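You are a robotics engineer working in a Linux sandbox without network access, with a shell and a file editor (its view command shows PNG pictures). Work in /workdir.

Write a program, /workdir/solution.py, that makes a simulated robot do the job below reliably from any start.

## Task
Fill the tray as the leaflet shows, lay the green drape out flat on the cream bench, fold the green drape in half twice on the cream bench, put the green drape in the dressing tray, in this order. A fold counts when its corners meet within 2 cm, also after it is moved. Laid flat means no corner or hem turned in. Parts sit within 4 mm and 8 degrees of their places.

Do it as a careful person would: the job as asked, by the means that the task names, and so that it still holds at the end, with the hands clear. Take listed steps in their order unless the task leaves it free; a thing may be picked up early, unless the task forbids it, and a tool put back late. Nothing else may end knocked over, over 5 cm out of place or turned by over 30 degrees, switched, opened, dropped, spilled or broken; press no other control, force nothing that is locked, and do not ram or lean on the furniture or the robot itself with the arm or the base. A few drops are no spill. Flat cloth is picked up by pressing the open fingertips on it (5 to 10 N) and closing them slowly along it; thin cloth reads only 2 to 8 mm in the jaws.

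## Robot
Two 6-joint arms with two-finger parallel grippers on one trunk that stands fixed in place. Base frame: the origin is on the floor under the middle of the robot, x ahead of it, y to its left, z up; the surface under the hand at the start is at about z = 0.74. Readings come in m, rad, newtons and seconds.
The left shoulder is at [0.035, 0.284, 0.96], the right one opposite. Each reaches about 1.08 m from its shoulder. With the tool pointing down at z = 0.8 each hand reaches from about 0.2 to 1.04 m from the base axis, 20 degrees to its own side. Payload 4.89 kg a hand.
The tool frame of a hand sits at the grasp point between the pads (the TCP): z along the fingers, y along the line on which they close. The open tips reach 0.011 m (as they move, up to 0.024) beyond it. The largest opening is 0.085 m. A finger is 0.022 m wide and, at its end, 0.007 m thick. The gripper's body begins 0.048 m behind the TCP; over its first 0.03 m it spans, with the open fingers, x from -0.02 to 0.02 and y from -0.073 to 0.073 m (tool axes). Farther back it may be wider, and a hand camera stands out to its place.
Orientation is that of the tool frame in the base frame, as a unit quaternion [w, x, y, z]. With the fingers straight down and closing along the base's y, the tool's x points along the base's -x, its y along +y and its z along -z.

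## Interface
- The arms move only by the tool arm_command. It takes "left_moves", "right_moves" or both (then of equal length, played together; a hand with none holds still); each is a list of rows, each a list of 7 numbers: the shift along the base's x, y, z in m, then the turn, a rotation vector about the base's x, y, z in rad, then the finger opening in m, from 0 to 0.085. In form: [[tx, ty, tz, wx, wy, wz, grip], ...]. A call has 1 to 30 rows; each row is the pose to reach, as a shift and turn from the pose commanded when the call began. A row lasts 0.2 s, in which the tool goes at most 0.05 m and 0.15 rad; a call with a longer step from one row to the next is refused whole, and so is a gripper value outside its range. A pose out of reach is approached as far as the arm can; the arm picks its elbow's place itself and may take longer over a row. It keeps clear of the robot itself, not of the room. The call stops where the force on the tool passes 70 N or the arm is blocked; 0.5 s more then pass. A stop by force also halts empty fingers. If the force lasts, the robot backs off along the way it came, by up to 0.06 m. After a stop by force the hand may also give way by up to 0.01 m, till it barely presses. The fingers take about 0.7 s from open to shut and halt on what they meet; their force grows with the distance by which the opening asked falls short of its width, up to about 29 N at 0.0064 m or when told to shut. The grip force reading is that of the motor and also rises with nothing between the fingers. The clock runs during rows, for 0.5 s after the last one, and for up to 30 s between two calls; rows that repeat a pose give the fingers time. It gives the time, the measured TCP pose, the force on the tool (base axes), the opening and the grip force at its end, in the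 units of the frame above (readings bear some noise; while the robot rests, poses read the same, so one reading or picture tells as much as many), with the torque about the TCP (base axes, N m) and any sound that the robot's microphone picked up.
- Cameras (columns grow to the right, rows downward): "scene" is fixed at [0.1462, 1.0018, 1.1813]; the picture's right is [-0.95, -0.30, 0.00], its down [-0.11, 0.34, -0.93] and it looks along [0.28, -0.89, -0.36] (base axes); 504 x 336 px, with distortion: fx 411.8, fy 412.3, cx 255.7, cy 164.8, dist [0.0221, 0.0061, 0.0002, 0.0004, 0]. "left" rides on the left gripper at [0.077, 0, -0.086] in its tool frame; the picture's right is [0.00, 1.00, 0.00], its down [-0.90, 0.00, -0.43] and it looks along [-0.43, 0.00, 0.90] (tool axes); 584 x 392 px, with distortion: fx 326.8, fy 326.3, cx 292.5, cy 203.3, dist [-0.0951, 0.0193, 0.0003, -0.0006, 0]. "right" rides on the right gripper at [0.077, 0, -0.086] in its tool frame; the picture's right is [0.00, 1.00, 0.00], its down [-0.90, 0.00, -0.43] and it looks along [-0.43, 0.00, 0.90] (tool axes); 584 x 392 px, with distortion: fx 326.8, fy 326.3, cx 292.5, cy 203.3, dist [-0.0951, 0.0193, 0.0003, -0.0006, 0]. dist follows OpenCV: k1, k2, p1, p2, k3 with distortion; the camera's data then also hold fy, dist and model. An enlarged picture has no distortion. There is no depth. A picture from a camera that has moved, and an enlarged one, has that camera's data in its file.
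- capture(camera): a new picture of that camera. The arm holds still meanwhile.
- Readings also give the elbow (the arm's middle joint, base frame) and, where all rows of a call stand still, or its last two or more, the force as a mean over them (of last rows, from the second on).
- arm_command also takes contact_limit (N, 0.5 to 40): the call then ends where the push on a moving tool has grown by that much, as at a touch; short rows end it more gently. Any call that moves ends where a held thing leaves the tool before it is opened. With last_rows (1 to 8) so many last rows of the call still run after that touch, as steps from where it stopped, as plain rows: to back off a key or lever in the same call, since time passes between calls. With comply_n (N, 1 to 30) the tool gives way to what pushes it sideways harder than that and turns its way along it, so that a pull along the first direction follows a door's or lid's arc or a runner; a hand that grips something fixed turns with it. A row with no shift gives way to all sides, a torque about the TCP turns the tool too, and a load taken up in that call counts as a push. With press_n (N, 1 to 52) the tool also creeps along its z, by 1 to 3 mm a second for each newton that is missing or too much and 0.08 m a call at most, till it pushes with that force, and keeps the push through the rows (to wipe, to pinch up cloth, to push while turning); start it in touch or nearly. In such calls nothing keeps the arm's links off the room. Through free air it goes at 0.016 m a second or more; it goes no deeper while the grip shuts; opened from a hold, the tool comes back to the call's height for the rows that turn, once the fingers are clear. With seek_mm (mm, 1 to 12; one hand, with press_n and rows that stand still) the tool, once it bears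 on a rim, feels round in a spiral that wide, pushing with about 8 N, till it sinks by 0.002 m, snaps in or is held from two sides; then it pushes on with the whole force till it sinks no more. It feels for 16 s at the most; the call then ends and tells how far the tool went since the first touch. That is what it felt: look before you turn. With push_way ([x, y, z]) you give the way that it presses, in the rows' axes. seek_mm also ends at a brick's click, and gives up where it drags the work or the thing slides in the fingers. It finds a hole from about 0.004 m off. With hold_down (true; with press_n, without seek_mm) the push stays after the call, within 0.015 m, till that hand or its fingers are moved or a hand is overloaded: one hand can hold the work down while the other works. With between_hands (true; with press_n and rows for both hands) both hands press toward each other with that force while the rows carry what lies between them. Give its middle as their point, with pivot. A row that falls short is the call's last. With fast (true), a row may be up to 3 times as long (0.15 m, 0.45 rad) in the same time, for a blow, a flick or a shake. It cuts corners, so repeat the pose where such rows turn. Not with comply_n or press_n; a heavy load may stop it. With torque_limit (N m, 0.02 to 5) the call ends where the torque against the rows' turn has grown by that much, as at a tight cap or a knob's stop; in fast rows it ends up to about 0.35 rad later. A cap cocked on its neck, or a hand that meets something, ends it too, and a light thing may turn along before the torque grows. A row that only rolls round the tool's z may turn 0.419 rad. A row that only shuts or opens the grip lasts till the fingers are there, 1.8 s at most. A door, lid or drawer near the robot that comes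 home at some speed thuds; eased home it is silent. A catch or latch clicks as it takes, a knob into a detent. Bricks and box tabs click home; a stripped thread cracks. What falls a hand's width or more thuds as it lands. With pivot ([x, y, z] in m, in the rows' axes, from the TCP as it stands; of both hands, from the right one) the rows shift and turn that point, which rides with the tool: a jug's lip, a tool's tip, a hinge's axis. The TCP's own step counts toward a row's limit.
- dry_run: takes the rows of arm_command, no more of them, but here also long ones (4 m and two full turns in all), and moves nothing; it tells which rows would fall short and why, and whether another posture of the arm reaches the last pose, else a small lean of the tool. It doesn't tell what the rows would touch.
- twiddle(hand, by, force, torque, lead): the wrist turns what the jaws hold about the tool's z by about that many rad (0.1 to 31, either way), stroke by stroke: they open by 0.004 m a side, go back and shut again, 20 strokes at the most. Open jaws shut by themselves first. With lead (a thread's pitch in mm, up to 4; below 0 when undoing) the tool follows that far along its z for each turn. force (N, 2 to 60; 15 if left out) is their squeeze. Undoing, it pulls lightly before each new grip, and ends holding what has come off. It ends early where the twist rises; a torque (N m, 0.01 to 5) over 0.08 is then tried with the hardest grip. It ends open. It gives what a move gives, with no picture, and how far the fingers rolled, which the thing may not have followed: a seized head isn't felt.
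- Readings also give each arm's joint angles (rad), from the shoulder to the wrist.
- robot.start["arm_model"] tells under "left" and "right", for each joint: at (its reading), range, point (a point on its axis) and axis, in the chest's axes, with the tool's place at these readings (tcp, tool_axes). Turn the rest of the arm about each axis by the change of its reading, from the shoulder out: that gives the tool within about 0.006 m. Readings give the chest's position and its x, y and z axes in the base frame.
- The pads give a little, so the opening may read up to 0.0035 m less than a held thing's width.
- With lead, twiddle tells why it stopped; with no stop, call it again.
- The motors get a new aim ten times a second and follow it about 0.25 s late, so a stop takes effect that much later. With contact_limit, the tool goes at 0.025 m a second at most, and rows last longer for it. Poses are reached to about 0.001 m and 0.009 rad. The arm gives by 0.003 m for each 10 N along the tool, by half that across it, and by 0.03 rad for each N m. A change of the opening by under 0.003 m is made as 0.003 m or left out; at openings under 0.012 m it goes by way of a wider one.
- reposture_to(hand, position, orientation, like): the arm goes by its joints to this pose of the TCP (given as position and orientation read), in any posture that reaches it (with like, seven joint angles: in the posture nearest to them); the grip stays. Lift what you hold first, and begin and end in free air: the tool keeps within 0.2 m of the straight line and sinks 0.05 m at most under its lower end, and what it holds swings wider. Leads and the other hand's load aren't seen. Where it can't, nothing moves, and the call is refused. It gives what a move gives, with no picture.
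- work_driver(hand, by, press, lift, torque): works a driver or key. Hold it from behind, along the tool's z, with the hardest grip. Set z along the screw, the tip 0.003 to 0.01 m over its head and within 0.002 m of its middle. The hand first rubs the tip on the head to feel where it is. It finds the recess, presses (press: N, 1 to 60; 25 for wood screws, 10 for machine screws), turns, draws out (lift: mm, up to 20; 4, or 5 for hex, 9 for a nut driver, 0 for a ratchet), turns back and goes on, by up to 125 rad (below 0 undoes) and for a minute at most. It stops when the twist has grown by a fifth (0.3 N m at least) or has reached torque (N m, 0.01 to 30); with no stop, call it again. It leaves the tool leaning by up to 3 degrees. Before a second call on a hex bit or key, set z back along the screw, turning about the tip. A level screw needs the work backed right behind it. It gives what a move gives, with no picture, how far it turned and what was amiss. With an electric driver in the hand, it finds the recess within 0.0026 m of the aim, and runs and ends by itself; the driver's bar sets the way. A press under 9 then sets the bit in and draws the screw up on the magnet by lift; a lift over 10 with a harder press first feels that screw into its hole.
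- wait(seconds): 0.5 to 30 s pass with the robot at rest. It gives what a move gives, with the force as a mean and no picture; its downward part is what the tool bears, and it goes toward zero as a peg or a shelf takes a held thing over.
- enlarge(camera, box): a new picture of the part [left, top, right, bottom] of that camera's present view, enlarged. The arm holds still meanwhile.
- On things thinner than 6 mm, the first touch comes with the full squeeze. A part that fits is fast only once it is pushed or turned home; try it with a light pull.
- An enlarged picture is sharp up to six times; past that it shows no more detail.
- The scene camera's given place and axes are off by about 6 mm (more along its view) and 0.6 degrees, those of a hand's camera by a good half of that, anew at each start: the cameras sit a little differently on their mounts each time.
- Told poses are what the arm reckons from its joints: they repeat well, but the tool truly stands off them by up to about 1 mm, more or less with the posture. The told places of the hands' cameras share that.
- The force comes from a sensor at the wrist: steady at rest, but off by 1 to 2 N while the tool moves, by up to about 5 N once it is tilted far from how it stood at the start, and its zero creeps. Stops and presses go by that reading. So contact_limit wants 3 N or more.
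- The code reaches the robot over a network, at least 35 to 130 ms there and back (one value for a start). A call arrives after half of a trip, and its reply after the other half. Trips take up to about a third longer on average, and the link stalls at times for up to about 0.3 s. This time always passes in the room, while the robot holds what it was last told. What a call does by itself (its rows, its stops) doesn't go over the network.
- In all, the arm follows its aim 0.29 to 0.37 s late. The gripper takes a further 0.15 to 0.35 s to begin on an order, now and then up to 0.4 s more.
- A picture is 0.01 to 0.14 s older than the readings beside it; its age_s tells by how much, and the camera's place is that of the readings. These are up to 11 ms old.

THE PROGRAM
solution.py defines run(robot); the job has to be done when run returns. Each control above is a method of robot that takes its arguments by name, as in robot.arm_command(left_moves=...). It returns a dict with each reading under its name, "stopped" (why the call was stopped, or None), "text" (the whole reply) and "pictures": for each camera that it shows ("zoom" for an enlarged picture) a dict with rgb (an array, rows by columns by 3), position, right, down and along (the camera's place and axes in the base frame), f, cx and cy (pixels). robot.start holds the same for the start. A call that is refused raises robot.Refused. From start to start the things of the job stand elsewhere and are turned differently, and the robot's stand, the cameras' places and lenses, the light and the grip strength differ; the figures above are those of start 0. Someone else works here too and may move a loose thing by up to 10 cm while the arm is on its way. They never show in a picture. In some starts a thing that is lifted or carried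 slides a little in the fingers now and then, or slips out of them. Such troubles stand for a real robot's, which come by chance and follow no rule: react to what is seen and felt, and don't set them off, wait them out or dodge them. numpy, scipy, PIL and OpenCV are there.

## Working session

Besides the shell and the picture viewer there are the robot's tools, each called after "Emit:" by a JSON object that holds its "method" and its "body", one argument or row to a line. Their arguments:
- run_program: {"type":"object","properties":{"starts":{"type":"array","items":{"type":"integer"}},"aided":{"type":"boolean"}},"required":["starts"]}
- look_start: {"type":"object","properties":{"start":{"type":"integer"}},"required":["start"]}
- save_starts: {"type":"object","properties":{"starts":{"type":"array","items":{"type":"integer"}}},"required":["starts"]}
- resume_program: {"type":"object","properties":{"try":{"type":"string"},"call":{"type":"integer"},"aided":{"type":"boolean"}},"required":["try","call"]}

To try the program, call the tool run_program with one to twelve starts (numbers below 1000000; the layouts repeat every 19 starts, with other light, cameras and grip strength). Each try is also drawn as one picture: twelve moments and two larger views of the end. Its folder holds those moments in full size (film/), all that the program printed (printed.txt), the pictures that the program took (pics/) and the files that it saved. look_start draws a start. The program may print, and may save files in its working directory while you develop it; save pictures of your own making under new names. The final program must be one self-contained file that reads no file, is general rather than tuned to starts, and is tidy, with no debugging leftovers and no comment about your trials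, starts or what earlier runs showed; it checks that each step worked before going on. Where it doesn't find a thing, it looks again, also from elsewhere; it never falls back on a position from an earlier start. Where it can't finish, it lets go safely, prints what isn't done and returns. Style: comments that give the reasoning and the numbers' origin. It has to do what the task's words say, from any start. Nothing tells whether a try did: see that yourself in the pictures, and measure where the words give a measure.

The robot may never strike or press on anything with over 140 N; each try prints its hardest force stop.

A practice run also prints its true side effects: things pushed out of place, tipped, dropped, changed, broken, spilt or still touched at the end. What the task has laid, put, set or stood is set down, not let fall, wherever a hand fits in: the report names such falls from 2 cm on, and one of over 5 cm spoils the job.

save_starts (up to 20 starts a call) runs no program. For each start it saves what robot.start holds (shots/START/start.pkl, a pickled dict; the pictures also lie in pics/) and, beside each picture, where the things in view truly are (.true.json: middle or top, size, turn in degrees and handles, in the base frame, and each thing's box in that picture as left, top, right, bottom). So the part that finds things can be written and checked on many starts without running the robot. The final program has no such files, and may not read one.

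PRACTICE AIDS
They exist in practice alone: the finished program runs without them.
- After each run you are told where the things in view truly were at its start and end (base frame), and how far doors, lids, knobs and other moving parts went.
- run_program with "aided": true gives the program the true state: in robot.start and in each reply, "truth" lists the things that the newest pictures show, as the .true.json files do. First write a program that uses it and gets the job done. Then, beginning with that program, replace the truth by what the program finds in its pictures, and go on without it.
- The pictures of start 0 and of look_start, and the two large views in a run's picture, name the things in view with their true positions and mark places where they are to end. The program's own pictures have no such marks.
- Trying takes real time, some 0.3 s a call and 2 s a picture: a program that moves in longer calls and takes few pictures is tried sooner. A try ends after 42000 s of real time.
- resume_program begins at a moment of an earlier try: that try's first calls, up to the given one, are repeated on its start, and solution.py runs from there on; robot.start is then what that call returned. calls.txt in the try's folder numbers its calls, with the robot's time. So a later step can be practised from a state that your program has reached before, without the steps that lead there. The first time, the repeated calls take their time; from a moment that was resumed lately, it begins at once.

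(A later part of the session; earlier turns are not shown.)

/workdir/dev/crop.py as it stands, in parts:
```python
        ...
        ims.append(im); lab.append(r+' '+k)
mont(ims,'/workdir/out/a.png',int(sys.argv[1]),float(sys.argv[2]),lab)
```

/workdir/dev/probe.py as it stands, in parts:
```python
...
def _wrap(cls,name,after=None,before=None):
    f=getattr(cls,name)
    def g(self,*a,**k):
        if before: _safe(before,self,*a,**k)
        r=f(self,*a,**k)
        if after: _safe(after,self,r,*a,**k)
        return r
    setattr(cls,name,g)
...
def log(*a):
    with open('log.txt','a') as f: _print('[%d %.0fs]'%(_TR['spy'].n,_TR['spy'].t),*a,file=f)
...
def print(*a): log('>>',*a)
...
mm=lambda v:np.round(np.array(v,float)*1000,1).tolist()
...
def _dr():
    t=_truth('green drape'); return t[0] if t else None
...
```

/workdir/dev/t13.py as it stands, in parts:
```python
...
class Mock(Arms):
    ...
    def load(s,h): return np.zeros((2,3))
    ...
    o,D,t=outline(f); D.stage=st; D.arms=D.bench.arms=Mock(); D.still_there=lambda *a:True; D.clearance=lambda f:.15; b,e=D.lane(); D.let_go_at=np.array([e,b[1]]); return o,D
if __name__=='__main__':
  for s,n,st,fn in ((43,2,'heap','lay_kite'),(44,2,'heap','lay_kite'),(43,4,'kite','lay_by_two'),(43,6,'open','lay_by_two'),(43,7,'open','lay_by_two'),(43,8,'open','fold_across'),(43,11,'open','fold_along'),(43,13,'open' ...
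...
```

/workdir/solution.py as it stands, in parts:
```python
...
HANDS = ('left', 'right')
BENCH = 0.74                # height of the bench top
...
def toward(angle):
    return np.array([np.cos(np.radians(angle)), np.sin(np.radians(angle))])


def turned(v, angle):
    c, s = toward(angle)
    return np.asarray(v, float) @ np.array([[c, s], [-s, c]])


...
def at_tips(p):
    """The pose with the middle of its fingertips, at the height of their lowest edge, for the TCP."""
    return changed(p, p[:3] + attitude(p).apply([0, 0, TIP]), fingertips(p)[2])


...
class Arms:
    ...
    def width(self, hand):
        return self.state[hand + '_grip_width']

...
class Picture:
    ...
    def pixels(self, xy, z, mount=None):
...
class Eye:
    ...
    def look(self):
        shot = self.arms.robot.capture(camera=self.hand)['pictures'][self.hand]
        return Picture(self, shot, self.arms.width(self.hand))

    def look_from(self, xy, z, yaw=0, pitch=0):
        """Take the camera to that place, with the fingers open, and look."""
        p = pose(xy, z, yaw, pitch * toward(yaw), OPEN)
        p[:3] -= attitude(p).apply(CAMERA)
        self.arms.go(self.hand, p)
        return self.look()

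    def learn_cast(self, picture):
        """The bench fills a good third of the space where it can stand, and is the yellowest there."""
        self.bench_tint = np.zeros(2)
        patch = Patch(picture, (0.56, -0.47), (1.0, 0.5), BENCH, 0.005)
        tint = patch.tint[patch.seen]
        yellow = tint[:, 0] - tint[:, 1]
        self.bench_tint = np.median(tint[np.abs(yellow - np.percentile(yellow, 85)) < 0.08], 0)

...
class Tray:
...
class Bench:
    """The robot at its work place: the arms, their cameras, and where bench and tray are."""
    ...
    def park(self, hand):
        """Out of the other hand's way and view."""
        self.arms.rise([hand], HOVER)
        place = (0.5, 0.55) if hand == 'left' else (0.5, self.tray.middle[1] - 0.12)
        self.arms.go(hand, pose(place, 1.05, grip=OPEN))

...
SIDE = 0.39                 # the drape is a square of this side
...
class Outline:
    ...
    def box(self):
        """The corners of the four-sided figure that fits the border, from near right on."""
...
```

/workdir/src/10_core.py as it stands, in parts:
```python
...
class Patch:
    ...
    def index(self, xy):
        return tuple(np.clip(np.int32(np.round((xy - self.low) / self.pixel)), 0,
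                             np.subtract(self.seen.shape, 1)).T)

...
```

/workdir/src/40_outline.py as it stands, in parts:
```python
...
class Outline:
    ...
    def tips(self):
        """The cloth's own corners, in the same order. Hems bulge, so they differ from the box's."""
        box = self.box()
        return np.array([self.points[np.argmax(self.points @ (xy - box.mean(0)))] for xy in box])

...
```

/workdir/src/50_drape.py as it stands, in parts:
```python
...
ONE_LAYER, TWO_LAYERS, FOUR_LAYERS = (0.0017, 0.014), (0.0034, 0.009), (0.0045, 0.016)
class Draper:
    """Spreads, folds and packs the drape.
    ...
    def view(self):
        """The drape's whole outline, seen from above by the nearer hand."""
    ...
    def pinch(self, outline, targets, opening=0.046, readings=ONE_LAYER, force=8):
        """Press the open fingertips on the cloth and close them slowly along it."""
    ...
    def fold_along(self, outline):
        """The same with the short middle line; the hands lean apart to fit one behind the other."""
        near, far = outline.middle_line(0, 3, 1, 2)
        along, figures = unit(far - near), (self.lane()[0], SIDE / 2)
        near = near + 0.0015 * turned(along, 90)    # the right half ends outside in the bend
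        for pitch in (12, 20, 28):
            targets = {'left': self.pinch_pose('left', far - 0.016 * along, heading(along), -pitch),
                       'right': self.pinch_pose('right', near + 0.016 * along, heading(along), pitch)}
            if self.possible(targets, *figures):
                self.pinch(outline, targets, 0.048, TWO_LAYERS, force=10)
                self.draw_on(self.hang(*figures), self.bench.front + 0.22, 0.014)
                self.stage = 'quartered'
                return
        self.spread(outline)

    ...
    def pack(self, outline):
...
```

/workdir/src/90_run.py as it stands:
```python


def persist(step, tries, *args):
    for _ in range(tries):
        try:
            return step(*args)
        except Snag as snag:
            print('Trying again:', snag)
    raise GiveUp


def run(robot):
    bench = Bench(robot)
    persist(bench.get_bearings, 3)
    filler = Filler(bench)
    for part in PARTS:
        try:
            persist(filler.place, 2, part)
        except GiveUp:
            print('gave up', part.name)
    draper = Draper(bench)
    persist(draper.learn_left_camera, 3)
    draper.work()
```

```bash
cd /workdir && cat dev/rounds.py && python3 dev/rounds.py '032*' | cut -c1-200
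```

```text
# rounds.py glob [from]: compact per-round summary
import sys,glob,re
frm=int(sys.argv[2]) if len(sys.argv)>2 else 0
for d in sorted([d for p in sys.argv[1].split(',') for d in glob.glob(f'/workdir/runs/{p}')],key=lambda d:int(d.split('start')[1])):
    out=d.split('start')[1]+':'
    for l in open(d+'/log.txt'):
        m=re.search(r"VIEW (\d+) (\w+) area ([\d.]+) sides (\[.*?\]) flaw (\d+(?: shear [-\d.]+)?)(?:.*dist', (\[.*?\]))?",l)
        if m:
            n,st,a,sd,fl,ds=m.groups(); a=float(a)
            if int(n)<max(frm,2): continue
            if st in('halved','quartered','packed') or a>.93:
                ds=eval(ds) if ds else []
                out+=f"\n   {n} {st[:4]} {a:.2f} {sd.replace(' ','')} f{fl.replace(' shear ',' s')} d{str(ds[:2] if st=='halved' else ds[-1:] if st!='open' else ds[:4]).replace(' ','')}"
            else: out+=f" | {n}{st[0]} {a:.2f}"
        elif re.search(r'\] pinch',l): out+=' p'+','.join(re.findall(r"': \(([\d.-]+)",l))
        elif '>>' in l: out+=' >'+l.split('>>')[1].strip().replace('Trying again: ','')[:34]
        elif 'SHORT' in l: out+=' SHORT'
        elif 'Error' in l: out+=' '+l.strip()[:80]
        elif 'END' in l: out+=' '+l.split('] ')[1].strip()
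    print(out)
84: | 2h 0.25 p2.5 | 3k 0.39 p9.2,2.0 | 4o 0.80 p2.7,2.0 | 5o 0.88 p2.5,2.7
   6 open 0.98 [387,374,389,389] f6 s1.7 d[383,391,391,397] p3.5,2.7
   7 halv 0.50 [194,389,195,394] f12 s2.0 d[5,7] p3.5,6.0
   8 quar 0.30 [260,213,225,237] f61 s21.7 d[149] p3.2 | 9k 0.44 p2.5,3.5 | 10o 0.48 p2.5,2.7 | 11o 0.90 p2.7,2.5
   12 open 0.94 [392,361,375,388] f20 s-4.6 d[370,377,390,394] p5.3,4.5
   13 open 0.98 [387,377,392,388] f7 s7.1 d[388,388,391,392] p3.2,3.5
   14 open 0.98 [389,373,389,393] f6 s1.3 d[383,389,391,394] p2.7,2.7
   15 halv 0.49 [195,385,191,391] f7 s-0.4 d[5,5] p6.5,4.7
   16 quar 0.25 [199,192,196,198] f5 s4.7 d[24] p6.7,6.0
   17 pack 0.26 [203,190,197,208] f14 s3.6 d[24] END t 873.6 real 4760
87: | 2h 0.24 p2.4 | 3k 0.53 p0.0,0.0 >the pinch did not take the cloth | 4k 0.53 p2.1,0.0 >the pinch did not take the cloth | 5k 0.53 p0.7,1.0 >the pinch did not take the cloth | 6k 0.53 p1.8,2.1 >th
   19 open 0.97 [388,371,388,392] f8 s-9.8 d[380,386,389,391] p3.8,2.8
   20 open 0.98 [388,377,391,387] f9 s10.7 d[387,389,391,395] p2.4,2.4
   21 open 0.98 [390,376,389,390] f7 s-6.8 d[382,389,390,395] p2.8,2.8
   22 halv 0.50 [196,382,191,393] f7 s-3.1 d[5,5] p4.6,5.9
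   23 quar 0.27 [202,192,195,223] f26 s9.9 d[50] p3.5 | 24k 0.38 p4.9,7.3 | 25o 0.51 p2.4,2.8 | 26o 0.70 p2.8,2.8 | 27o 0.89 p2.8,2.8 END t 1364.3 real 7974
89: | 2h 0.25 p9.2 | 3k 0.49 p1.6,6.8 >the pinch did not take the cloth | 4k 0.48 p3.2,5.2 | 5o 0.43 p2.7,2.4 | 6o 0.82 p3.2,2.7 | 7o 0.87 p6.8,2.4
   8 open 0.97 [386,366,393,390] f10 s7.1 d[374,387,390,396] p2.4,2.4
   9 open 0.97 [389,372,388,390] f7 s-1.8 d[381,391,392,393] p2.4,2.7
   10 halv 0.49 [193,382,191,393] f8 s-0.8 d[5,5] p4.0,7.2
   11 quar 0.25 [196,194,196,193] f6 s2.1 d[6] p7.6,8.4
   12 pack 0.26 [199,194,200,204] f9 s-1.9 d[20] END t 613.1 real 3245
91: | 2h 0.24 p2.0 | 3k 0.44 p3.5,1.6 >the pinch did not take the cloth | 4k 0.44 p3.9,2.7 | 5o 0.62 p2.3,9.4 | 6o 0.80 p0.0,3.9 >the pinch did not take the cloth | 7o 0.79 p2.7,3.9 | 8o 0.81 p3.9,2.3
   9 open 0.98 [390,373,391,391] f9 s1.2 d[380,387,392,394] p2.3,2.3
   10 halv 0.50 [197,386,194,397] f8 s-0.9 d[6,9] p3.9,3.5
   11 quar 0.26 [197,192,199,201] f8 s7.8 d[23] p9.4,7.4
   12 pack 0.26 [205,196,197,205] f5 s2.6 d[14] END t 603.8 real 3168
95: | 2h 0.22 p2.3 | 3k 0.45 p9.5,1.5 >the pinch did not take the cloth | 4k 0.45 p2.7,1.9 | 5o 0.67 p3.0,3.4 | 6o 0.81 p2.3,3.0 | 7o 0.87 p3.0,3.4
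   8 open 0.97 [387,374,391,388] f8 s7.5 d[385,387,389,391] p4.2,3.0 | 9o 0.92 p0.0,3.0 >the pinch did not take the cloth | 10o 0.90 p7.2,4.2 | 11o 0.84 p2.3,0.0 >the pinch did not take the cloth | 12
   14 open 0.98 [388,375,390,390] f11 s10.7 d[381,387,389,389] p2.7,3.4
   15 open 0.97 [391,370,387,391] f8 s-3.9 d[370,384,391,395] p2.3,2.3
   16 halv 0.49 [195,383,191,391] f8 s-1.6 d[7,7] p4.2,7.6
   17 quar 0.25 [198,190,193,199] f6 s5.3 d[19] p8.7,7.6
   18 pack 0.26 [200,188,198,208] f12 s6.2 d[14] END t 886.2 real 4933
96: | 2h 0.28 p2.4 | 3k 0.50 p1.9,1.6 >the pinch did not take the cloth | 4k 0.50 p2.4,1.6 >the pinch did not take the cloth | 5k 0.49 p1.6,0.0 >the pinch did not take the cloth | 6k 0.50 p1.9,0.3 >th
   19 open 0.95 [385,365,381,390] f12 s-1.3 d[372,384,385,389] p2.4,2.7
   20 open 0.96 [382,370,388,385] f12 s8.4 d[380,383,386,388] p6.7,3.5
   21 open 0.95 [386,365,383,390] f8 s-6.3 d[363,381,390,391] p1.9,2.4
   22 open 0.94 [376,365,385,386] f11 s5.8 d[363,378,388,396] p2.4,1.9
   23 open 0.94 [384,363,377,388] f10 s-1.6 d[370,380,390,390] p2.7,2.7
   24 open 0.96 [384,373,385,385] f8 s2.5 d[381,385,387,388] p2.4,2.4
   25 halv 0.48 [191,381,191,387] f10 s-0.4 d[2,17] p4.1,3.2 >the pinch did not take the cloth
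   26 halv 0.46 [193,352,190,375] f16 s-6.2 d[3,17] p2.4 | 27k 0.43 p10.5,1.9 END t 1301.4 real 7286
97: >the load slipped out of the finger >the second gallipot is not where i >the second gallipot is not where i >gave up second gallipot | 2h 0.23 p1.9 | 3k 0.49 p1.9,3.2 | 4o 0.48 p4.0,3.2 | 5o 0.64 
   26 open 0.97 [387,368,388,395] f12 s-0.3 d[376,389,390,396] p3.6,2.9
   27 open 0.94 [386,361,390,373] f16 s8.7 d[381,382,388,396] p2.9,2.9 END t 1406.7 real 8781
100: | 2h 0.23 p2.3 | 3k 0.45 p1.7,3.3 >the load slipped out of the finger | 4k 0.25 p2.3,8.3 | 5o 0.28 p2.6 | 6k 0.46 p2.3,6.3 | 7o 0.38 p4.3,2.6 | 8o 0.26 p4.0 | 9k 0.35 p5.0,4.3 | 10o 0.44 p2.6,4.0
   27 open 0.96 [391,368,379,392] f10 s-0.4 d[383,386,390,395] p2.6,2.6 END t 1503.6 real 9184
101: | 2h 0.23 p2.5 | 3k 0.55 p1.9,2.5 | 4o 0.61 p2.8,2.8 | 5o 0.82 p2.8,2.8
   6 open 0.96 [392,368,379,389] f16 s-3.0 d[372,374,390,390] p2.8,2.8
   7 open 0.98 [389,376,391,386] f8 s4.5 d[389,390,390,393] p2.8,2.8
   8 halv 0.49 [193,382,193,391] f8 s0.4 d[5,17] p4.7,5.9
   9 quar 0.25 [196,195,197,195] f4 s3.4 d[14] p8.4,7.7
   10 pack 0.26 [201,197,197,198] f4 s0.1 d[7] END t 538.8 real 2822
102: | 2h 0.25 p3.1 | 3k 0.46 p2.9,2.9 >the load slipped out of the finger | 4k 0.33 p3.9,2.9 | 5o 0.59 p1.6,3.6 >the pinch did not take the cloth | 6o 0.58 p2.1,3.9 | 7o 0.93 p2.3,6.0
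   8 open 0.98 [387,371,395,391] f10 s8.1 d[370,391,392,396] p7.3,3.6
   9 open 0.98 [386,375,394,392] f9 s1.3 d[382,387,390,395] p2.9,2.9
   10 halv 0.49 [193,383,192,392] f8 s-2.3 d[3,4] p3.1,2.3 >the pinch did not take the cloth
   11 halv 0.49 [195,383,192,376] f3 s-1.0 d[4,6] p8.8,3.9
   12 quar 0.25 [196,194,200,198] f5 s6.0 d[15] p8.1,12.0
   13 pack 0.27 [203,202,201,201] f8 s0.4 d[13] END t 675.0 real 3416
```

```bash
cd /workdir && cat > dev/t20.py <<'E'
# signed corner offsets in halved / quartered / packed states
import glob,re,sys,pickle,numpy as np
for d in sorted([d for p in sys.argv[1].split(',') for d in glob.glob(f'/workdir/runs/{p}')]):
    L=open(d+'/log.txt').read().split('\n'); prev=''
    for l in L:
        if '] pinch' in l: prev=','.join(re.findall(r"': \(([\d.-]+)",l))
        m=re.search(r"VIEW (\d+) (quartered|packed) area [\d.]+ sides (\[.*?\]) flaw (\d+)(?: shear ([-\d.]+))?",l)
        if not m: continue
        try: P=pickle.load(open(d+'/top%02d.pkl'%int(m[1]),'rb'))
        except FileNotFoundError: continue
        if not P['truth']: continue
        c=np.array(P['truth']['own_corners']); c=c[np.argsort(-c[:,2])]
        D=max(np.linalg.norm(a-b) for a in c for b in c)
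        print(d[14:17],d.split('start')[1].rjust(3),m[1].rjust(2),m[2][:4],m[3].replace(' ',''),'f',m[4],'s',m[5],'D %2d'%(D*1000),'grip',prev,' '.join('(%d,%d,z%d)'%(*np.round((x-c[0])[:2]*1000),round(x[2]*1000-740)) for x in c))
E
python3 dev/t20.py '030*,031*,032*'
```

```text
031  67 13 quar [195,187,197,198] f 6 s None D 12 grip 3.6,6.0 (0,0,z5) (-5,2,z3) (4,-5,z1) (-7,0,z1)
031  67 14 pack [202,192,197,201] f 4 s None D  9 grip 11.2,8.0 (0,0,z9) (-7,1,z8) (-9,0,z7) (-4,2,z5)
031  69 16 quar [199,193,193,213] f 17 s None D 30 grip 7.2,4.4 (0,0,z16) (-20,5,z7) (-16,-21,z4) (-9,-23,z1)
031  72 16 quar [200,187,193,212] f 14 s None D 42 grip 4.2,3.0 (0,0,z5) (5,-11,z4) (31,-25,z3) (0,4,z1)
032 101  9 quar [196,195,197,195] f 4 s 3.4 D 14 grip 4.7,5.9 (0,0,z7) (0,3,z4) (2,7,z2) (13,0,z1)
032 101 10 pack [201,197,197,198] f 4 s 0.1 D  7 grip 8.4,7.7 (0,0,z9) (-4,3,z8) (-3,3,z6) (2,6,z5)
032 102 12 quar [196,194,200,198] f 5 s 6.0 D 15 grip 8.8,3.9 (0,0,z4) (-13,7,z4) (-13,6,z2) (-12,9,z1)
032 102 13 pack [203,202,201,201] f 8 s 0.4 D 13 grip 8.1,12.0 (0,0,z8) (7,-6,z7) (11,-7,z7) (3,-1,z7)
032  84  8 quar [260,213,225,237] f 61 s 21.7 D 149 grip 3.5,6.0 (0,0,z11) (58,-107,z3) (54,-99,z1) (-9,26,z-2)
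032  84 16 quar [199,192,196,198] f 5 s 4.7 D 24 grip 6.5,4.7 (0,0,z8) (0,5,z3) (16,-9,z3) (21,-7,z1)
032  84 17 pack [203,190,197,208] f 14 s 3.6 D 24 grip 6.7,6.0 (0,0,z14) (-5,2,z8) (11,-15,z7) (14,-13,z5)
032  87 23 quar [202,192,195,223] f 26 s 9.9 D 50 grip 4.6,5.9 (0,0,z4) (0,3,z3) (35,-32,z1) (-2,2,z1)
032  89 11 quar [196,194,196,193] f 6 s 2.1 D  6 grip 4.0,7.2 (0,0,z5) (0,0,z3) (1,1,z2) (4,-2,z1)
032  89 12 pack [199,194,200,204] f 9 s -1.9 D 20 grip 7.6,8.4 (0,0,z11) (-15,8,z6) (-11,7,z5) (-16,11,z5)
032  91 11 quar [197,192,199,201] f 8 s 7.8 D 23 grip 3.9,3.5 (0,0,z8) (-2,1,z1) (1,-1,z1) (18,-11,z1)
032  91 12 pack [205,196,197,205] f 5 s 2.6 D 14 grip 9.4,7.4 (0,0,z14) (-4,-3,z8) (-10,-6,z6) (4,-10,z6)
032  95 17 quar [198,190,193,199] f 6 s 5.3 D 19 grip 4.2,7.6 (0,0,z14) (-1,3,z12) (4,5,z9) (12,-9,z3)
032  95 18 pack [200,188,198,208] f 12 s 6.2 D 14 grip 8.7,7.6 (0,0,z15) (5,-2,z15) (-4,4,z13) (-1,-9,z7)
```

```bash
cd /workdir && cat > dev/t21.py <<'E'
# per-corner (own index) tracking through fold2 and pack
import glob,re,sys,pickle,numpy as np,ast
def tr(d,n):
    try: P=pickle.load(open(d+'/top%02d.pkl'%n,'rb')); return np.array(P['truth']['own_corners'])
    except Exception: return None
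f=lambda v:' '.join('(%d,%d)'%tuple(np.round(x*1000)) for x in v)
for d in sorted([d for p in sys.argv[1].split(',') for d in glob.glob(f'/workdir/runs/{p}')]):
    L=open(d+'/log.txt').read().split('\n'); hung=None; order=None
    for l in L:
        if '] pinch' in l: prev=','.join(re.findall(r"': \(([\d.-]+)",l))
        if '] hung' in l and '[[' in l: hung=np.array(ast.literal_eval(l[l.index('[['):]))
        m=re.search(r"VIEW (\d+) (halved|quartered|packed)",l)
        if not m: continue
        c=tr(d,int(m[1]))
        if c is None: continue
        if m[2]=='halved':
            # left pair -> top half after fold 2
            o=np.argsort(-c[:,1]); Lp=sorted(o[:2],key=lambda i:-c[i,2]); Rp=sorted(o[2:],key=lambda i:c[i,2]); order=Lp+Rp   # T1 B1 B2 T2
            half='halved B1-T1 %s B2-T2 %s'%(f([c[Lp[1],:2]-c[Lp[0],:2]]),f([c[Rp[0],:2]-c[Rp[1],:2]]))
        elif m[2]=='quartered':
            print(d[14:17],d.split('start')[1],m[1],half,'grip',prev); h=hung[order]; c=c[order]
            print('    hung(z,y)',f((h-h[0])[1:,[2,1]]),' laid(x,y)',f((c-c[0])[1:,:2]),'z',np.round(c[:,2]*1000-740).astype(int))
        else: c=c[order]; print('    packed grip',prev,f((c-c[0])[1:,:2]))
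E
python3 dev/t21.py '031*,032*'
```

```text
031 67 13 halved B1-T1 (3,0) B2-T2 (-6,5) grip 3.6,6.0
    hung(z,y) (-9,5) (-9,1) (-19,1)  laid(x,y) (-5,2) (4,-5) (-7,0) z [5 3 1 1]
    packed grip 11.2,8.0 (-7,1) (-4,2) (-9,0)
031 69 16 halved B1-T1 (0,20) B2-T2 (-8,8) grip 7.2,4.4
    hung(z,y) (-25,11) (-31,-29) (-25,-25)  laid(x,y) (-20,5) (-16,-21) (-9,-23) z [16  7  4  1]
031 72 16 halved B1-T1 (6,-2) B2-T2 (9,-16) grip 4.2,3.0
    hung(z,y) (-14,16) (-15,-1) (9,-13)  laid(x,y) (0,4) (5,-11) (31,-25) z [5 1 4 3]
032 101 9 halved B1-T1 (1,-1) B2-T2 (0,-8) grip 4.7,5.9
    hung(z,y) (-6,6) (-7,7) (3,7)  laid(x,y) (0,3) (2,7) (13,0) z [7 4 2 1]
    packed grip 8.4,7.7 (-4,3) (-3,3) (2,6)
032 102 12 halved B1-T1 (0,4) B2-T2 (5,-4) grip 8.8,3.9
    hung(z,y) (-4,-8) (-4,-6) (10,-19)  laid(x,y) (0,-1) (1,2) (13,-7) z [4 2 1 4]
    packed grip 8.1,12.0 (-11,7) (-8,6) (-4,1)
032 84 8 halved B1-T1 (5,5) B2-T2 (3,4) grip 3.5,6.0
    hung(z,y) (-61,111) (-50,117) (-5,5)  laid(x,y) (-58,107) (-67,133) (-4,8) z [ 3 11 -2  1]
032 84 16 halved B1-T1 (4,1) B2-T2 (3,0) grip 6.5,4.7
    hung(z,y) (-14,15) (-8,6) (-6,10)  laid(x,y) (0,5) (16,-9) (21,-7) z [8 3 3 1]
    packed grip 6.7,6.0 (-5,2) (11,-15) (14,-13)
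032 87 23 halved B1-T1 (4,4) B2-T2 (4,3) grip 4.6,5.9
    hung(z,y) (-8,8) (-7,3) (39,-33)  laid(x,y) (0,3) (-2,2) (35,-32) z [4 3 1 1]
032 89 11 halved B1-T1 (3,5) B2-T2 (5,2) grip 4.0,7.2
    hung(z,y) (-11,6) (-11,9) (-4,3)  laid(x,y) (0,0) (1,1) (4,-2) z [5 3 2 1]
    packed grip 7.6,8.4 (-15,8) (-16,11) (-11,7)
032 91 11 halved B1-T1 (0,0) B2-T2 (-8,5) grip 3.9,3.5
    hung(z,y) (-8,2) (4,-12) (-10,-5)  laid(x,y) (-2,1) (18,-11) (1,-1) z [8 1 1 1]
    packed grip 9.4,7.4 (-4,-3) (4,-10) (-10,-6)
032 95 17 halved B1-T1 (5,5) B2-T2 (5,5) grip 4.2,7.6
    hung(z,y) (-6,0) (1,4) (1,-4)  laid(x,y) (-1,3) (4,5) (12,-9) z [14 12  9  3]
    packed grip 8.7,7.6 (-4,4) (5,-2) (-1,-9)
```

```bash
cd /workdir && grep -E "tray|mount|VIEW|pinch" runs/032_start89/log.txt | cut -c1-220; sed -n '1,3p' runs/032_start89/calls.txt; grep -n "" runs/032_start89/calls.txt | sed -n '255,275p' | cut -c1-140; nproc
```

```text
[11 17s] tray [ 0.7252 -0.2243] -0.71 front 0.449 mount [ 0.06 -0.25 -0.47] [3.4, -1.5, -11.0]
[21 35s] lowered 0.0 off [0.2, 0.1] vs tray [-1.3, 0.5]
[35 57s] lowered -0.3 off [0.0, -0.3] vs tray [-1.6, -0.7]
[49 79s] lowered 0.4 off [0.2, 0.3] vs tray [-1.6, 1.1]
[63 102s] lowered -0.1 off [0.1, -0.1] vs tray [-0.4, 1.4]
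[77 124s] lowered -0.2 off [-0.3, -0.1] vs tray [0.5, -0.7]
[84 133s] VIEW 1 heap area 0.25 sides [226, 192, 239, 174] flaw 49 shear -40.1 ('open', 0.25, 'dist', [106, 120, 132, 158, 193, 278])
[90 141s] left mount [-0.12 -0.17 -0.03] [2.0, -1.3, -0.3]
[93 146s] VIEW 2 heap area 0.25 sides [230, 221, 215, 147] flaw 34 shear -41.3 ('open', 0.25, 'dist', [106, 120, 132, 158, 193, 278])
[102 162s] pinch heap {'left': (9.2, 51, [-1.0, 1.0])}
[118 200s] VIEW 3 kite area 0.49 sides [261, 482, 261, 482] flaw 191 shear 67.6 ('open', 0.49, 'dist', [136, 163, 286, 297, 382, 538])
[128 217s] pinch kite {'right': (1.6, 71, [5.0, 11.0]), 'left': (6.8, -63, [5.0, -11.0])}
[131 222s] >> Trying again: the pinch did not take the cloth
[141 234s] VIEW 4 kite area 0.48 sides [289, 361, 241, 406] flaw 57 shear 63.4 ('open', 0.48, 'dist', [136, 160, 286, 294, 377, 528])
[159 264s] pinch kite {'right': (3.2, 68, [4.0, 11.0]), 'left': (5.2, -66, [4.0, -11.0])}
[169 290s] VIEW 5 open area 0.43 sides [173, 376, 201, 444] flaw 95 shear -14.3 ('open', 0.43, 'dist', [98, 132, 203, 248, 360, 447])
[187 310s] pinch open {'right': (2.7, 48, [0.0, 0.0]), 'left': (2.4, -35, [1.0, 1.0])}
[196 337s] VIEW 6 open area 0.82 sides [348, 308, 387, 386] flaw 24 shear -4.1 ('open', 0.83, 'dist', [278, 350, 388, 394, 487, 505])
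[215 373s] pinch open {'right': (3.2, -76, [0.0, 0.0]), 'left': (2.7, -52, [-0.0, -0.0])}
[226 402s] VIEW 7 open area 0.87 sides [399, 354, 333, 369] flaw 24 shear 6.7 ('open', 0.87, 'dist', [319, 351, 364, 395, 491, 518])
[234 422s] pinch open {'right': (6.8, -97, [1.0, 0.0]), 'left': (2.4, -97, [0.0, -0.0])}
[245 448s] VIEW 8 open area 0.97 sides [386, 366, 393, 390] flaw 10 shear 7.1 ('open', 0.97, 'dist', [374, 387, 390, 396, 541, 553])
[253 464s] pinch open {'right': (2.4, -87, [1.0, 0.0]), 'left': (2.4, -93, [-1.0, 0.0])}
[264 491s] VIEW 9 open area 0.97 sides [389, 372, 388, 390] flaw 7 shear -1.8 ('open', 0.96, 'dist', [381, 391, 392, 393, 549, 551])
[272 514s] pinch open {'left': (2.4, -92, [0.0, -0.0]), 'right': (2.7, 87, [0.0, 0.0])}
[282 532s] VIEW 10 halved area 0.49 sides [193, 382, 191, 393] flaw 8 shear -0.8 ('open', 0.5, 'dist', [5, 5, 391, 393, 396, 398])
[296 554s] pinch halved {'left': (4.0, 0, [-12.0, 1.0]), 'right': (7.2, 0, [12.0, 2.0])}
[306 574s] VIEW 11 quartered area 0.25 sides [196, 194, 196, 193] flaw 6 shear 2.1 ('open', 0.26, 'dist', [1, 2, 3, 4, 4, 6])
[320 594s] pinch quartered {'left': (7.6, -88, [-11.0, -0.0]), 'right': (8.4, 91, [-12.0, -0.0])}
[328 613s] VIEW 12 packed area 0.26 sides [199, 194, 200, 204] flaw 9 shear -1.9 ('open', 0.27, 'dist', [3, 4, 6, 14, 17, 20])
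1 2.3 s arm_command
2 4.0 s arm_command
3 4.1 s capture
255:255 472.2 s arm_command
256:256 479.0 s arm_command
257:257 481.2 s arm_command
258:258 482.3 s arm_command
259:259 483.3 s arm_command
260:260 486.8 s arm_command
261:261 489.8 s arm_command
262:262 489.8 s capture
263:263 491.0 s arm_command
264:264 491.1 s capture
265:265 491.3 s dry_run
266:266 494.8 s arm_command
267:267 494.9 s capture
268:268 494.9 s capture
269:269 497.3 s arm_command
270:270 499.0 s arm_command
271:271 513.1 s arm_command
272:272 514.1 s arm_command
273:273 517.8 s arm_command
274:274 517.9 s capture
275:275 517.9 s capture
2
```

```bash
cd /workdir && cat > dev/track.py <<'E'


# ---- dev: follow the true corners through folds and packing; take close-ups
import pickle as _pk
def _corners(s,tag):
    if not _TR.get('aided'): return
    for h in HANDS:
        _TR['last']=[]; s.bench.eyes[h].look()
        if _dr(): break
    else:
        s.arms.robot.capture(camera='scene')
    d=_dr(); log('TRACK',tag,d and d['own_corners'],[mm(s.arms.width(h)) for h in HANDS],[at_tips(s.arms.aim[h])[:3].round(4).tolist() for h in HANDS])
def _mode(name):
    f=getattr(Draper,name)
    def g(s,*a,**k):
        _TR['mode']=name
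        try: return f(s,*a,**k)
        finally: _TR['mode']=None
    setattr(Draper,name,g)
for _n in ('fold_across','fold_along','pack'): _mode(_n)
_on=lambda:_TR.get('mode')
_wrap(Draper,'level',lambda s,r,*a:_on() and _corners(s,_on()+' down'))
_wrap(Draper,'check_grip',None,lambda s,*a:_on() and _corners(s,_on()+' shut'))
_wrap(Draper,'hang',lambda s,r,*a:_on() and _corners(s,_on()+' hung'))
_wrap(Draper,'release',None,lambda s,*a:_on() and _corners(s,_on()+' laid'))
def _closeups(s,o):
    if s.stage not in ('quartered','packed') or o.area>.3*SIDE**2: return
    eye=s.bench.eyes['right']; s.bench.park('left'); box=o.box(); out=[]; c=box[0]; z=BENCH+.008
    def zoom(pic,xy,half):
        u=pic.pixels(xy,z); k=half*pic.shot['f']/np.linalg.norm(np.append(xy,z)-pic.shot['position'])
        b=[max(0,int(u[0]-1.5*k)),max(0,int(u[1]-k)),min(584,int(u[0]+1.5*k)),min(392,int(u[1]+k))]
        return s.arms.robot.enlarge(camera='right',box=b)['pictures']['zoom']
    for name,xy,h,yaw,pitch in (('top',box.mean(0)-[.01,0],.29,0,-22),('near',c+[.0,0],.2,0,-10),('diag',c-.09*toward(55),.15,55,10)):
        try: pic=eye.look_from(xy,BENCH+h,yaw,pitch)
        except Snag as e: log('closeup',e); continue
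        out.append((name,pic.shot,zoom(pic,c+.015,.045)))
    _pk.dump(dict(stage=s.stage,views=out,truth=_dr(),mount=eye.mount,tint=eye.bench_tint,box=box,tray=s.bench.tray.middle,front=s.bench.front),open('close%02d.pkl'%_TR['n'],'wb'))
_wrap(Draper,'view',_closeups)
E
cat > dev/x_fold2.py <<'E'


def _run(robot):
    bench = Bench(robot)
    bench.tray=Tray(np.array([0.7252,-0.2243]),-0.71); bench.front=0.449
    bench.eyes['right'].mount=np.r_[np.radians([0.06,-0.25,-0.47]),np.array([3.4,-1.5,-11.0])/1000]
    bench.eyes['left'].mount=np.r_[np.radians([-0.12,-0.17,-0.03]),np.array([2.0,-1.3,-0.3])/1000]
    bench.eyes['right'].learn_cast(bench.eyes['right'].look_from((0.5,-0.33),1.3))
    d = Draper(bench); d.stage='halved'
    log('PARAM',P)
    d.fold_along(d.view())
    o=d.view()
    if P.get('pack') and o.area<.28*SIDE**2:
        d.pack(o); d.view()
E
python3 - <<'E'
import re
p='/workdir/src/50_drape.py'; s=open(p).read()
s=s.replace("near = near + 0.0015 * turned(along, 90)","near = near + P['aim'] * turned(along, 90)").replace("self.pinch(outline, targets, 0.048, TWO_LAYERS, force=10)","self.pinch(outline, targets, P['op'], (0.001, 0.03), force=P['f'])")
open('/workdir/dev/x_50.py','w').write(s)
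E
cat > dev/xb.sh <<'E'
#!/bin/bash
# xb.sh "dict(...)" entry : experiment build with dev/x_50.py in place of src/50_drape.py
cd /workdir; (cat src/[1-4]*.py; echo "P=$1"; cat dev/x_50.py src/90_run.py dev/probe.py dev/track.py ${2:-dev/x_fold2.py}) > solution.py; python3 -c "import ast;ast.parse(open('solution.py').read())"
E
chmod +x dev/xb.sh; dev/xb.sh "dict(aim=0.0015,op=0.062,f=10,pack=1)"
```

```text
(no output)
```

Emit:
{"method": "resume_program", "body": {
  "try": "032_start89",
  "call": 282,
  "aided": true
}}

```text
start 89: the program ran to its end; ended at 648 s after 74 calls; force stops 0; side effects: none; picture: runs/033_start89/film.png
truly, at the start (base frame, m): steel gallipot middle [0.59, 0.136, 0.76], turned -71.0 degrees; steel gallipot middle [0.524, -0.213, 0.76], turned -111.0 degrees; small iodine vial middle [0.541, -0.072, 0.779], turned 180.0 degrees; small spirit vial middle [0.606, -0.468, 0.779], turned 3.0 degrees; capped suture tube middle [0.52, -0.414, 0.778], turned 144.0 degrees; green drape middle [0.741, 0.296, 0.759], its own corners [[0.703, 0.31, 0.741], [0.649, 0.202, 0.741], [0.809, 0.31, 0.741], [0.792, 0.441, 0.741]], 25% lying open; cream bench top [0.823, 0.021, 0.74], turned -90.0 degrees; dressing tray top [0.723, -0.164, 0.744], turned -90.0 degrees; dressing tray middle [0.723, -0.224, 0.751], turned -90.0 degrees
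truly, at the end (base frame, m): steel gallipot middle [0.714, -0.336, 0.764], turned -74.0 degrees; steel gallipot middle [0.634, -0.336, 0.764], turned -110.0 degrees; small iodine vial middle [0.805, -0.329, 0.783], turned 180.0 degrees; small spirit vial middle [0.805, -0.389, 0.783], turned -58.0 degrees; capped suture tube middle [0.676, -0.396, 0.782], turned 144.0 degrees; green drape middle [0.711, -0.141, 0.752], its own corners [[0.58, -0.152, 0.761], [0.625, -0.237, 0.745], [0.674, -0.171, 0.745], [0.592, -0.157, 0.758]], 26% lying open; cream bench top [0.823, 0.021, 0.74], turned -90.0 degrees; dressing tray top [0.723, -0.164, 0.744], turned -90.0 degrees; dressing tray middle [0.723, -0.224, 0.751], turned -90.0 degrees; leaflet middle [0.995, -0.088, 0.873], turned -89.0 degrees; folded teal scrub top middle [0.678, 0.856, 0.769], turned -89.0 degrees
```

```bash
cd /workdir; ls -t runs | head -2; cut -c1-330 runs/$(ls -t runs | head -1)/log.txt
```

```text
033_start89
032_start100
[2 534s] PARAM {'aim': 0.0015, 'op': 0.062, 'f': 10, 'pack': 1}
[5 537s] VIEW 1 halved area 0.49 sides [193, 382, 191, 392] flaw 8 shear -1.1 ('open', 0.5, 'dist', [5, 5, 391, 393, 396, 398])
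[14 548s] TRACK fold_along down [[0.485, 0.442, 0.741], [0.482, 0.437, 0.742], [0.485, 0.044, 0.742], [0.49, 0.046, 0.741]] [62.0, 63.6] [[0.6464, 0.2438, 0.737], [0.5082, 0.2443, 0.7372]]
[15 558s] STOP stopped in row 8 (right hand): the held thing left the tool; the commanded pose is now the measured one 0.02 0.0212
[18 566s] TRACK fold_along shut [[0.492, 0.42, 0.741], [0.489, 0.412, 0.742], [0.485, 0.071, 0.741], [0.492, 0.069, 0.741]] [5.2, 10.4] [[0.6471, 0.2435, 0.7426], [0.5096, 0.2447, 0.7436]]
[18 566s] pinch halved {'left': (5.2, 0, [-12.0, -0.0]), 'right': (10.4, 0, [13.0, -0.0])}
[18 566s]    press [[('l', 11.9, 21.7, 62.0), ('r', 12.7, 22.0, 63.6)], [('l', 10.0, 21.8, 62.0), ('r', 10.1, 22.0, 63.6)], [('l', 1.5, 27.5, 20.0), ('r', 1.8, 28.4, 21.2)], [('l', 9.8, 27.4, 5.2), ('r', 10.7, 28.4, 10.4)]]
[20 571s] TRACK fold_along hung [[0.416, 0.068, 0.777], [0.419, 0.042, 0.807], [0.426, 0.046, 0.795], [0.421, 0.065, 0.777]] [3.2, 4.0] [[0.4237, 0.2081, 0.9705], [0.4226, 0.0707, 0.9692]]
[22 571s] hung [3.2, 4.0] span 137.5 [[0.425, 0.069, 0.777], [0.424, 0.042, 0.807], [0.431, 0.046, 0.795], [0.43, 0.064, 0.777]]
[24 575s] TRACK fold_along laid [[0.488, 0.059, 0.742], [0.511, 0.04, 0.746], [0.506, 0.045, 0.741], [0.488, 0.06, 0.741]] [3.6, 4.0] [[0.669, 0.2082, 0.754], [0.669, 0.0707, 0.754]]
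[30 586s] VIEW 2 quartered area 0.26 sides [209, 189, 199, 199] flaw 18 shear -1.7 ('open', 0.26, 'dist', [1, 8, 22, 23, 30, 30])
[51 609s] TRACK pack down [[0.488, 0.059, 0.742], [0.511, 0.04, 0.745], [0.506, 0.045, 0.741], [0.488, 0.06, 0.741]] [50.8, 50.0] [[0.698, 0.2005, 0.7394], [0.6923, 0.0645, 0.7403]]
[54 619s] TRACK pack shut [[0.486, 0.06, 0.742], [0.511, 0.041, 0.745], [0.503, 0.045, 0.741], [0.486, 0.061, 0.741]] [6.4, 6.4] [[0.6762, 0.2005, 0.7476], [0.6702, 0.0657, 0.7441]]
[54 619s] pinch quartered {'left': (6.4, -92, [-11.0, 0.0]), 'right': (6.4, 87, [-13.0, 1.0])}
[54 619s]    press [[('l', 3.9, 23.3, 50.4), ('r', 2.2, 23.6, 50.0)], [('l', 6.9, 22.8, 50.8), ('r', 8.4, 23.2, 50.4)], [('l', 7.7, 22.5, 50.8), ('r', 8.3, 23.2, 50.4)], [('l', 8.0, 22.4, 50.8), ('r', 6.8, 23.2, 50.0)], [('l', 8.3, 30.2, 6.4), ('r', 7.8, 26.5, 6.4)]]
[56 624s] TRACK pack hung [[0.549, -0.15, 0.741], [0.572, -0.234, 0.79], [0.596, -0.214, 0.763], [0.565, -0.149, 0.741]] [4.4, 1.6] [[0.5701, -0.0948, 0.9714], [0.57, -0.2323, 0.9711]]
[58 628s] TRACK pack laid [[0.581, -0.151, 0.761], [0.625, -0.237, 0.745], [0.674, -0.171, 0.745], [0.592, -0.155, 0.756]] [4.4, 2.0] [[0.7967, -0.097, 0.7596], [0.7959, -0.2318, 0.758]]
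[64 641s] VIEW 3 packed area 0.26 sides [229, 201, 213, 183] flaw 53 shear 5.9 ('open', 0.26, 'dist', [13, 82, 84, 87, 97, 97])
[74 648s] END t 648.3 real 4815
```

```bash
cd /workdir; ls runs/033_start89 | head -20; cat > dev/close.py <<'E'
# close.py out glob... : montage of close-ups with the true corners marked
import sys,glob,pickle,numpy as np,cv2
def proj(shot,P,mount):
    from scipy.spatial.transform import Rotation as R
    ax=np.array([shot[k] for k in('right','down','along')],float); o=np.array(shot['position'])+mount[3:]@ax; ax=R.from_rotvec(mount[:3]).as_matrix()@ax
    l=(np.array(P)-o)@ax.T; return np.stack([shot['f']*l[:,0]/l[:,2]+shot['cx'],shot.get('fy',shot['f'])*l[:,1]/l[:,2]+shot['cy']],-1)
if __name__=='__main__':
    which=sys.argv[1].split(','); rows=[]
    for f in sum([sorted(glob.glob(g)) for g in sys.argv[2:]],[]):
        D=pickle.load(open(f,'rb')); row=[]
        for name,full,z in D['views']:
            for w in which:
                if w.rstrip('F')!=name: continue
                s=full if w.endswith('F') else z
                im=s['rgb'][:,:,::-1].astype(float); im=np.clip(im*150/np.percentile(im[...,1],30),0,255).astype(np.uint8).copy()
                k=480/im.shape[1]; im=cv2.resize(im,(480,int(im.shape[0]*k)),interpolation=cv2.INTER_AREA); im=np.vstack([im,np.zeros((400,480,3),np.uint8)])[:322].copy()
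                if D['truth']:
                    c=np.array(D['truth']['own_corners'])
                    for q,h in zip(proj(s,c,D['mount'])*k,c[:,2]): cv2.circle(im,tuple(int(v) for v in q),2,(0,0,255),-1)
                cv2.putText(im,f[5:8]+' '+f.split('start')[1].replace('/close',':')[:-4]+' '+D['stage'][:4],(3,14),0,.5,(255,0,255)); row.append(im)
        rows.append(np.hstack(row))
    n=max(1,3//len(which))
    while len(rows)%n: rows.append(rows[0]*0)
    cv2.imwrite('out/a.png',np.vstack([np.hstack(rows[i:i+n]) for i in range(0,len(rows),n)]))
E
python3 dev/close.py topF,top,diag 'runs/033_start89/close*.pkl'
```

```text
calls.txt
close02.pkl
close03.pkl
film
film.png
log.txt
pics
printed.txt
solution.py
top01.pkl
top01_5.png
top02.pkl
top02_30.png
top03.pkl
top03_64.png
```

View /workdir/out/a.png

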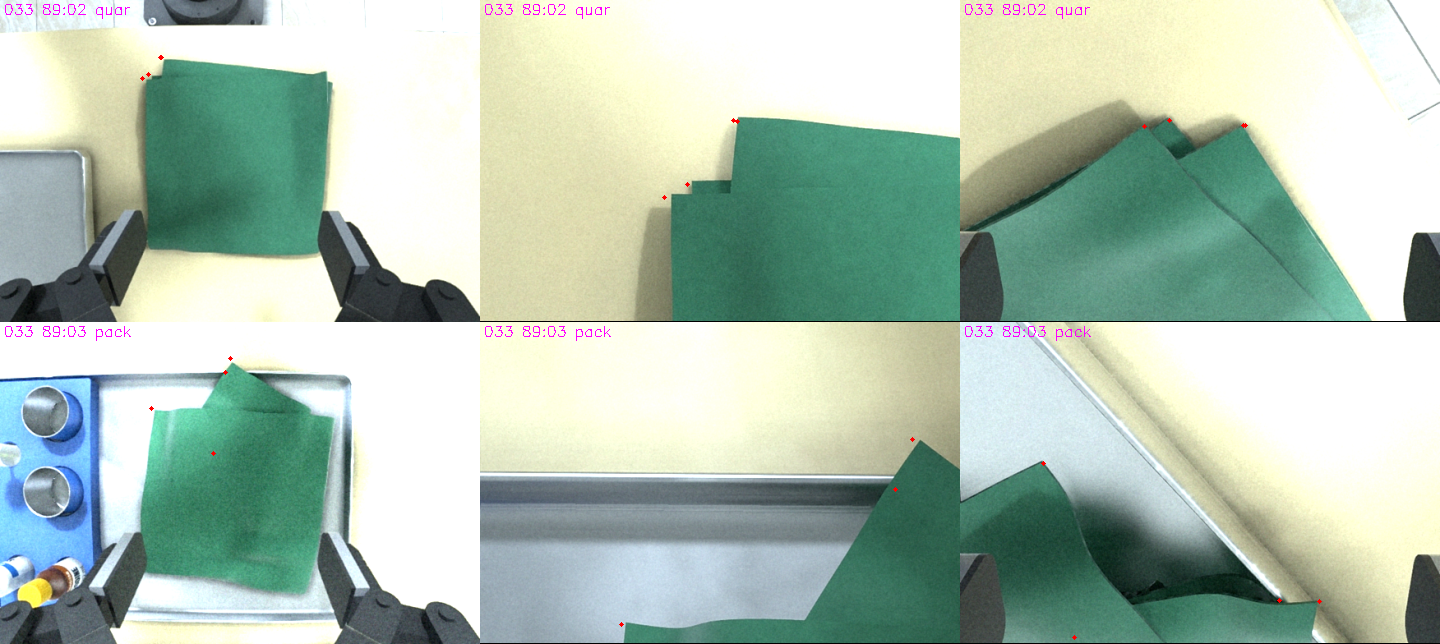

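```bash
cd /workdir && python3 - <<'E'
p='/workdir/dev/x_fold2.py'; s=open(p).read()
s=s.replace("""    o=d.view()
    if P.get('pack') and o.area<.28*SIDE**2:
        d.pack(o); d.view()
""","""    _corners(d,'fold_along free')
    if P.get('pack'):
        d.pack(d.view()); _corners(d,'pack free')
""")
open(p,'w').write(s)
E
cat > dev/tk.py <<'E'
# tk.py glob : compact tracking of corners, ordered T1 B1 B2 T2
import glob,re,sys,ast,numpy as np
f=lambda v:' '.join('(%d,%d)'%tuple(np.round(x*1000)) for x in v)
for d in sorted([d for p in sys.argv[1].split(',') for d in glob.glob(f'/workdir/runs/{p}')]):
    print('==',d[14:]); order=None
    for l in open(d+'/log.txt'):
        if 'PARAM' in l or 'END' in l or 'Error' in l or 'Snag' in l: print(' ',l.strip()[:110])
        if 'STOP' in l: print('  STOP',l.strip()[-14:])
        m=re.search(r'TRACK (\w+) (\w+) (\[\[.*?\]\]) (\[.*?\]) (\[\[.*\]\])',l)
        if not m or m[1]=='fold_across': continue
        c=np.array(ast.literal_eval(m[3])); w=m[4].replace(' ',''); tips=np.array(ast.literal_eval(m[5]))
        if m[1]=='fold_along' and m[2]=='down':
            o=np.argsort(-c[:,1]); order=sorted(o[:2],key=lambda i:-c[i,2])+sorted(o[2:],key=lambda i:c[i,2]); c0=c[order]
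            print('  aim-T %.1f aim-B %.1f'%(1000*(tips[1,1]-c0[[0,3],1].mean()),1000*(tips[1,1]-c0[[1,2],1].mean())),'z',np.round(c0[:,2]*1000-740).astype(int)); continue
        if order is None: continue
        c=c[order]; D=max(np.linalg.norm(a-b) for a in c for b in c)*1000
        if m[1]=='fold_along' and m[2]=='shut': print('  shut',w,'take-up',np.round((c-c0)[:,1]*[-1e3,-1e3,1e3,1e3]).astype(int))
        elif m[2]=='hung': print('  %s hung'%m[1][:4],w,'(z,y)',f((c-c[0])[1:,[2,1]]),'drop %d'%(1000*(tips[1,2]-c[0,2])))
        else: print('  %s %s'%(m[1][:4],m[2]),w,f((c-c[0])[1:,:2]),'D %d'%D)
E
dev/xb.sh "dict(aim=0.0015,op=0.040,f=10)"
```

```text
(no output)
```

Emit:
{"method": "resume_program", "body": {
  "try": "032_start89",
  "call": 282,
  "aided": true
}}

```text
start 89: the program ran to its end; ended at 566 s after 24 calls; force stops 0; side effects: none; picture: runs/034_start89/film.png
truly, at the start (base frame, m): steel gallipot middle [0.59, 0.136, 0.76], turned -71.0 degrees; steel gallipot middle [0.524, -0.213, 0.76], turned -111.0 degrees; small iodine vial middle [0.541, -0.072, 0.779], turned 180.0 degrees; small spirit vial middle [0.606, -0.468, 0.779], turned 3.0 degrees; capped suture tube middle [0.52, -0.414, 0.778], turned 144.0 degrees; green drape middle [0.741, 0.296, 0.759], its own corners [[0.703, 0.31, 0.741], [0.649, 0.202, 0.741], [0.809, 0.31, 0.741], [0.792, 0.441, 0.741]], 25% lying open; cream bench top [0.823, 0.021, 0.74], turned -90.0 degrees; dressing tray top [0.723, -0.164, 0.744], turned -90.0 degrees; dressing tray middle [0.723, -0.224, 0.751], turned -90.0 degrees
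truly, at the end (base frame, m): steel gallipot middle [0.714, -0.336, 0.764], turned -74.0 degrees; steel gallipot middle [0.634, -0.336, 0.764], turned -110.0 degrees; small iodine vial middle [0.805, -0.329, 0.783], turned 180.0 degrees; small spirit vial middle [0.805, -0.389, 0.783], turned -58.0 degrees; capped suture tube middle [0.676, -0.396, 0.782], turned 144.0 degrees; green drape middle [0.589, 0.13, 0.743], its own corners [[0.49, 0.043, 0.743], [0.492, 0.039, 0.745], [0.502, 0.033, 0.741], [0.49, 0.043, 0.741]], 26% lying open; cream bench top [0.823, 0.021, 0.74], turned -90.0 degrees; dressing tray top [0.723, -0.164, 0.744], turned -90.0 degrees; leaflet middle [0.995, -0.088, 0.873], turned -89.0 degrees; dressing tray middle [0.723, -0.224, 0.751], turned -90.0 degrees
```

```bash
cd /workdir; python3 dev/tk.py '033*,034*'
```

```text
== 033_start89
  [2 534s] PARAM {'aim': 0.0015, 'op': 0.062, 'f': 10, 'pack': 1}
  aim-T 3.8 aim-B 0.3 z [2 1 1 2]
  STOP ne 0.02 0.0212
  shut [5.2,10.4] take-up [25 22 23 27]
  fold hung [3.2,4.0] (z,y) (-30,26) (-30,23) (-12,4) drop 162
  fold laid [3.6,4.0] (-23,19) (-23,20) (-5,5) D 30
  pack down [50.8,50.0] (-23,19) (-23,20) (-5,5) D 30
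  pack shut [6.4,6.4] (-25,19) (-25,20) (-8,4) D 32
  pack hung [4.4,1.6] (z,y) (-49,84) (-49,85) (-27,20) drop 181
  pack laid [4.4,2.0] (-44,86) (-33,82) (49,66) D 97
  [74 648s] END t 648.3 real 4815
== 034_start89
  [2 534s] PARAM {'aim': 0.0015, 'op': 0.04, 'f': 10}
  aim-T 3.2 aim-B -0.3 z [2 1 1 2]
  shut [3.6,4.4] take-up [21 21 18 18]
  fold hung [3.6,3.2] (z,y) (-6,4) (-5,5) (0,1) drop 178
  fold laid [3.6,3.2] (-3,4) (-2,5) (10,-5) D 15
  fold free [49.6,50.0] (-2,4) (-2,4) (10,-6) D 15
  [24 565s] END t 565.2 real 249
```

```bash
cd /workdir && dev/xb.sh "dict(aim=0.0055,op=0.040,f=10)"
```

```text
(no output)
```

Emit:
{"method": "resume_program", "body": {
  "try": "032_start89",
  "call": 282,
  "aided": true
}}

```text
start 89: the program ran to its end; ended at 570 s after 24 calls; force stops 0; side effects: none; picture: runs/035_start89/film.png
truly, at the start (base frame, m): steel gallipot middle [0.59, 0.136, 0.76], turned -71.0 degrees; steel gallipot middle [0.524, -0.213, 0.76], turned -111.0 degrees; small iodine vial middle [0.541, -0.072, 0.779], turned 180.0 degrees; small spirit vial middle [0.606, -0.468, 0.779], turned 3.0 degrees; capped suture tube middle [0.52, -0.414, 0.778], turned 144.0 degrees; green drape middle [0.741, 0.296, 0.759], its own corners [[0.703, 0.31, 0.741], [0.649, 0.202, 0.741], [0.809, 0.31, 0.741], [0.792, 0.441, 0.741]], 25% lying open; cream bench top [0.823, 0.021, 0.74], turned -90.0 degrees; dressing tray top [0.723, -0.164, 0.744], turned -90.0 degrees; dressing tray middle [0.723, -0.224, 0.751], turned -90.0 degrees
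truly, at the end (base frame, m): steel gallipot middle [0.714, -0.336, 0.764], turned -74.0 degrees; steel gallipot middle [0.634, -0.336, 0.764], turned -110.0 degrees; small iodine vial middle [0.805, -0.329, 0.783], turned 180.0 degrees; small spirit vial middle [0.805, -0.389, 0.783], turned -58.0 degrees; capped suture tube middle [0.676, -0.396, 0.782], turned 144.0 degrees; green drape middle [0.586, 0.15, 0.75], its own corners [[0.448, 0.147, 0.741], [0.52, 0.029, 0.741], [0.539, 0.012, 0.743], [0.468, 0.212, 0.749]], 28% lying open; cream bench top [0.823, 0.021, 0.74], turned -90.0 degrees; dressing tray top [0.723, -0.164, 0.744], turned -90.0 degrees; leaflet middle [0.995, -0.088, 0.873], turned -89.0 degrees; dressing tray middle [0.723, -0.224, 0.751], turned -90.0 degrees
```

```bash
cd /workdir && dev/xb.sh "dict(aim=-0.003,op=0.040,f=10)"
```

```text
(no output)
```

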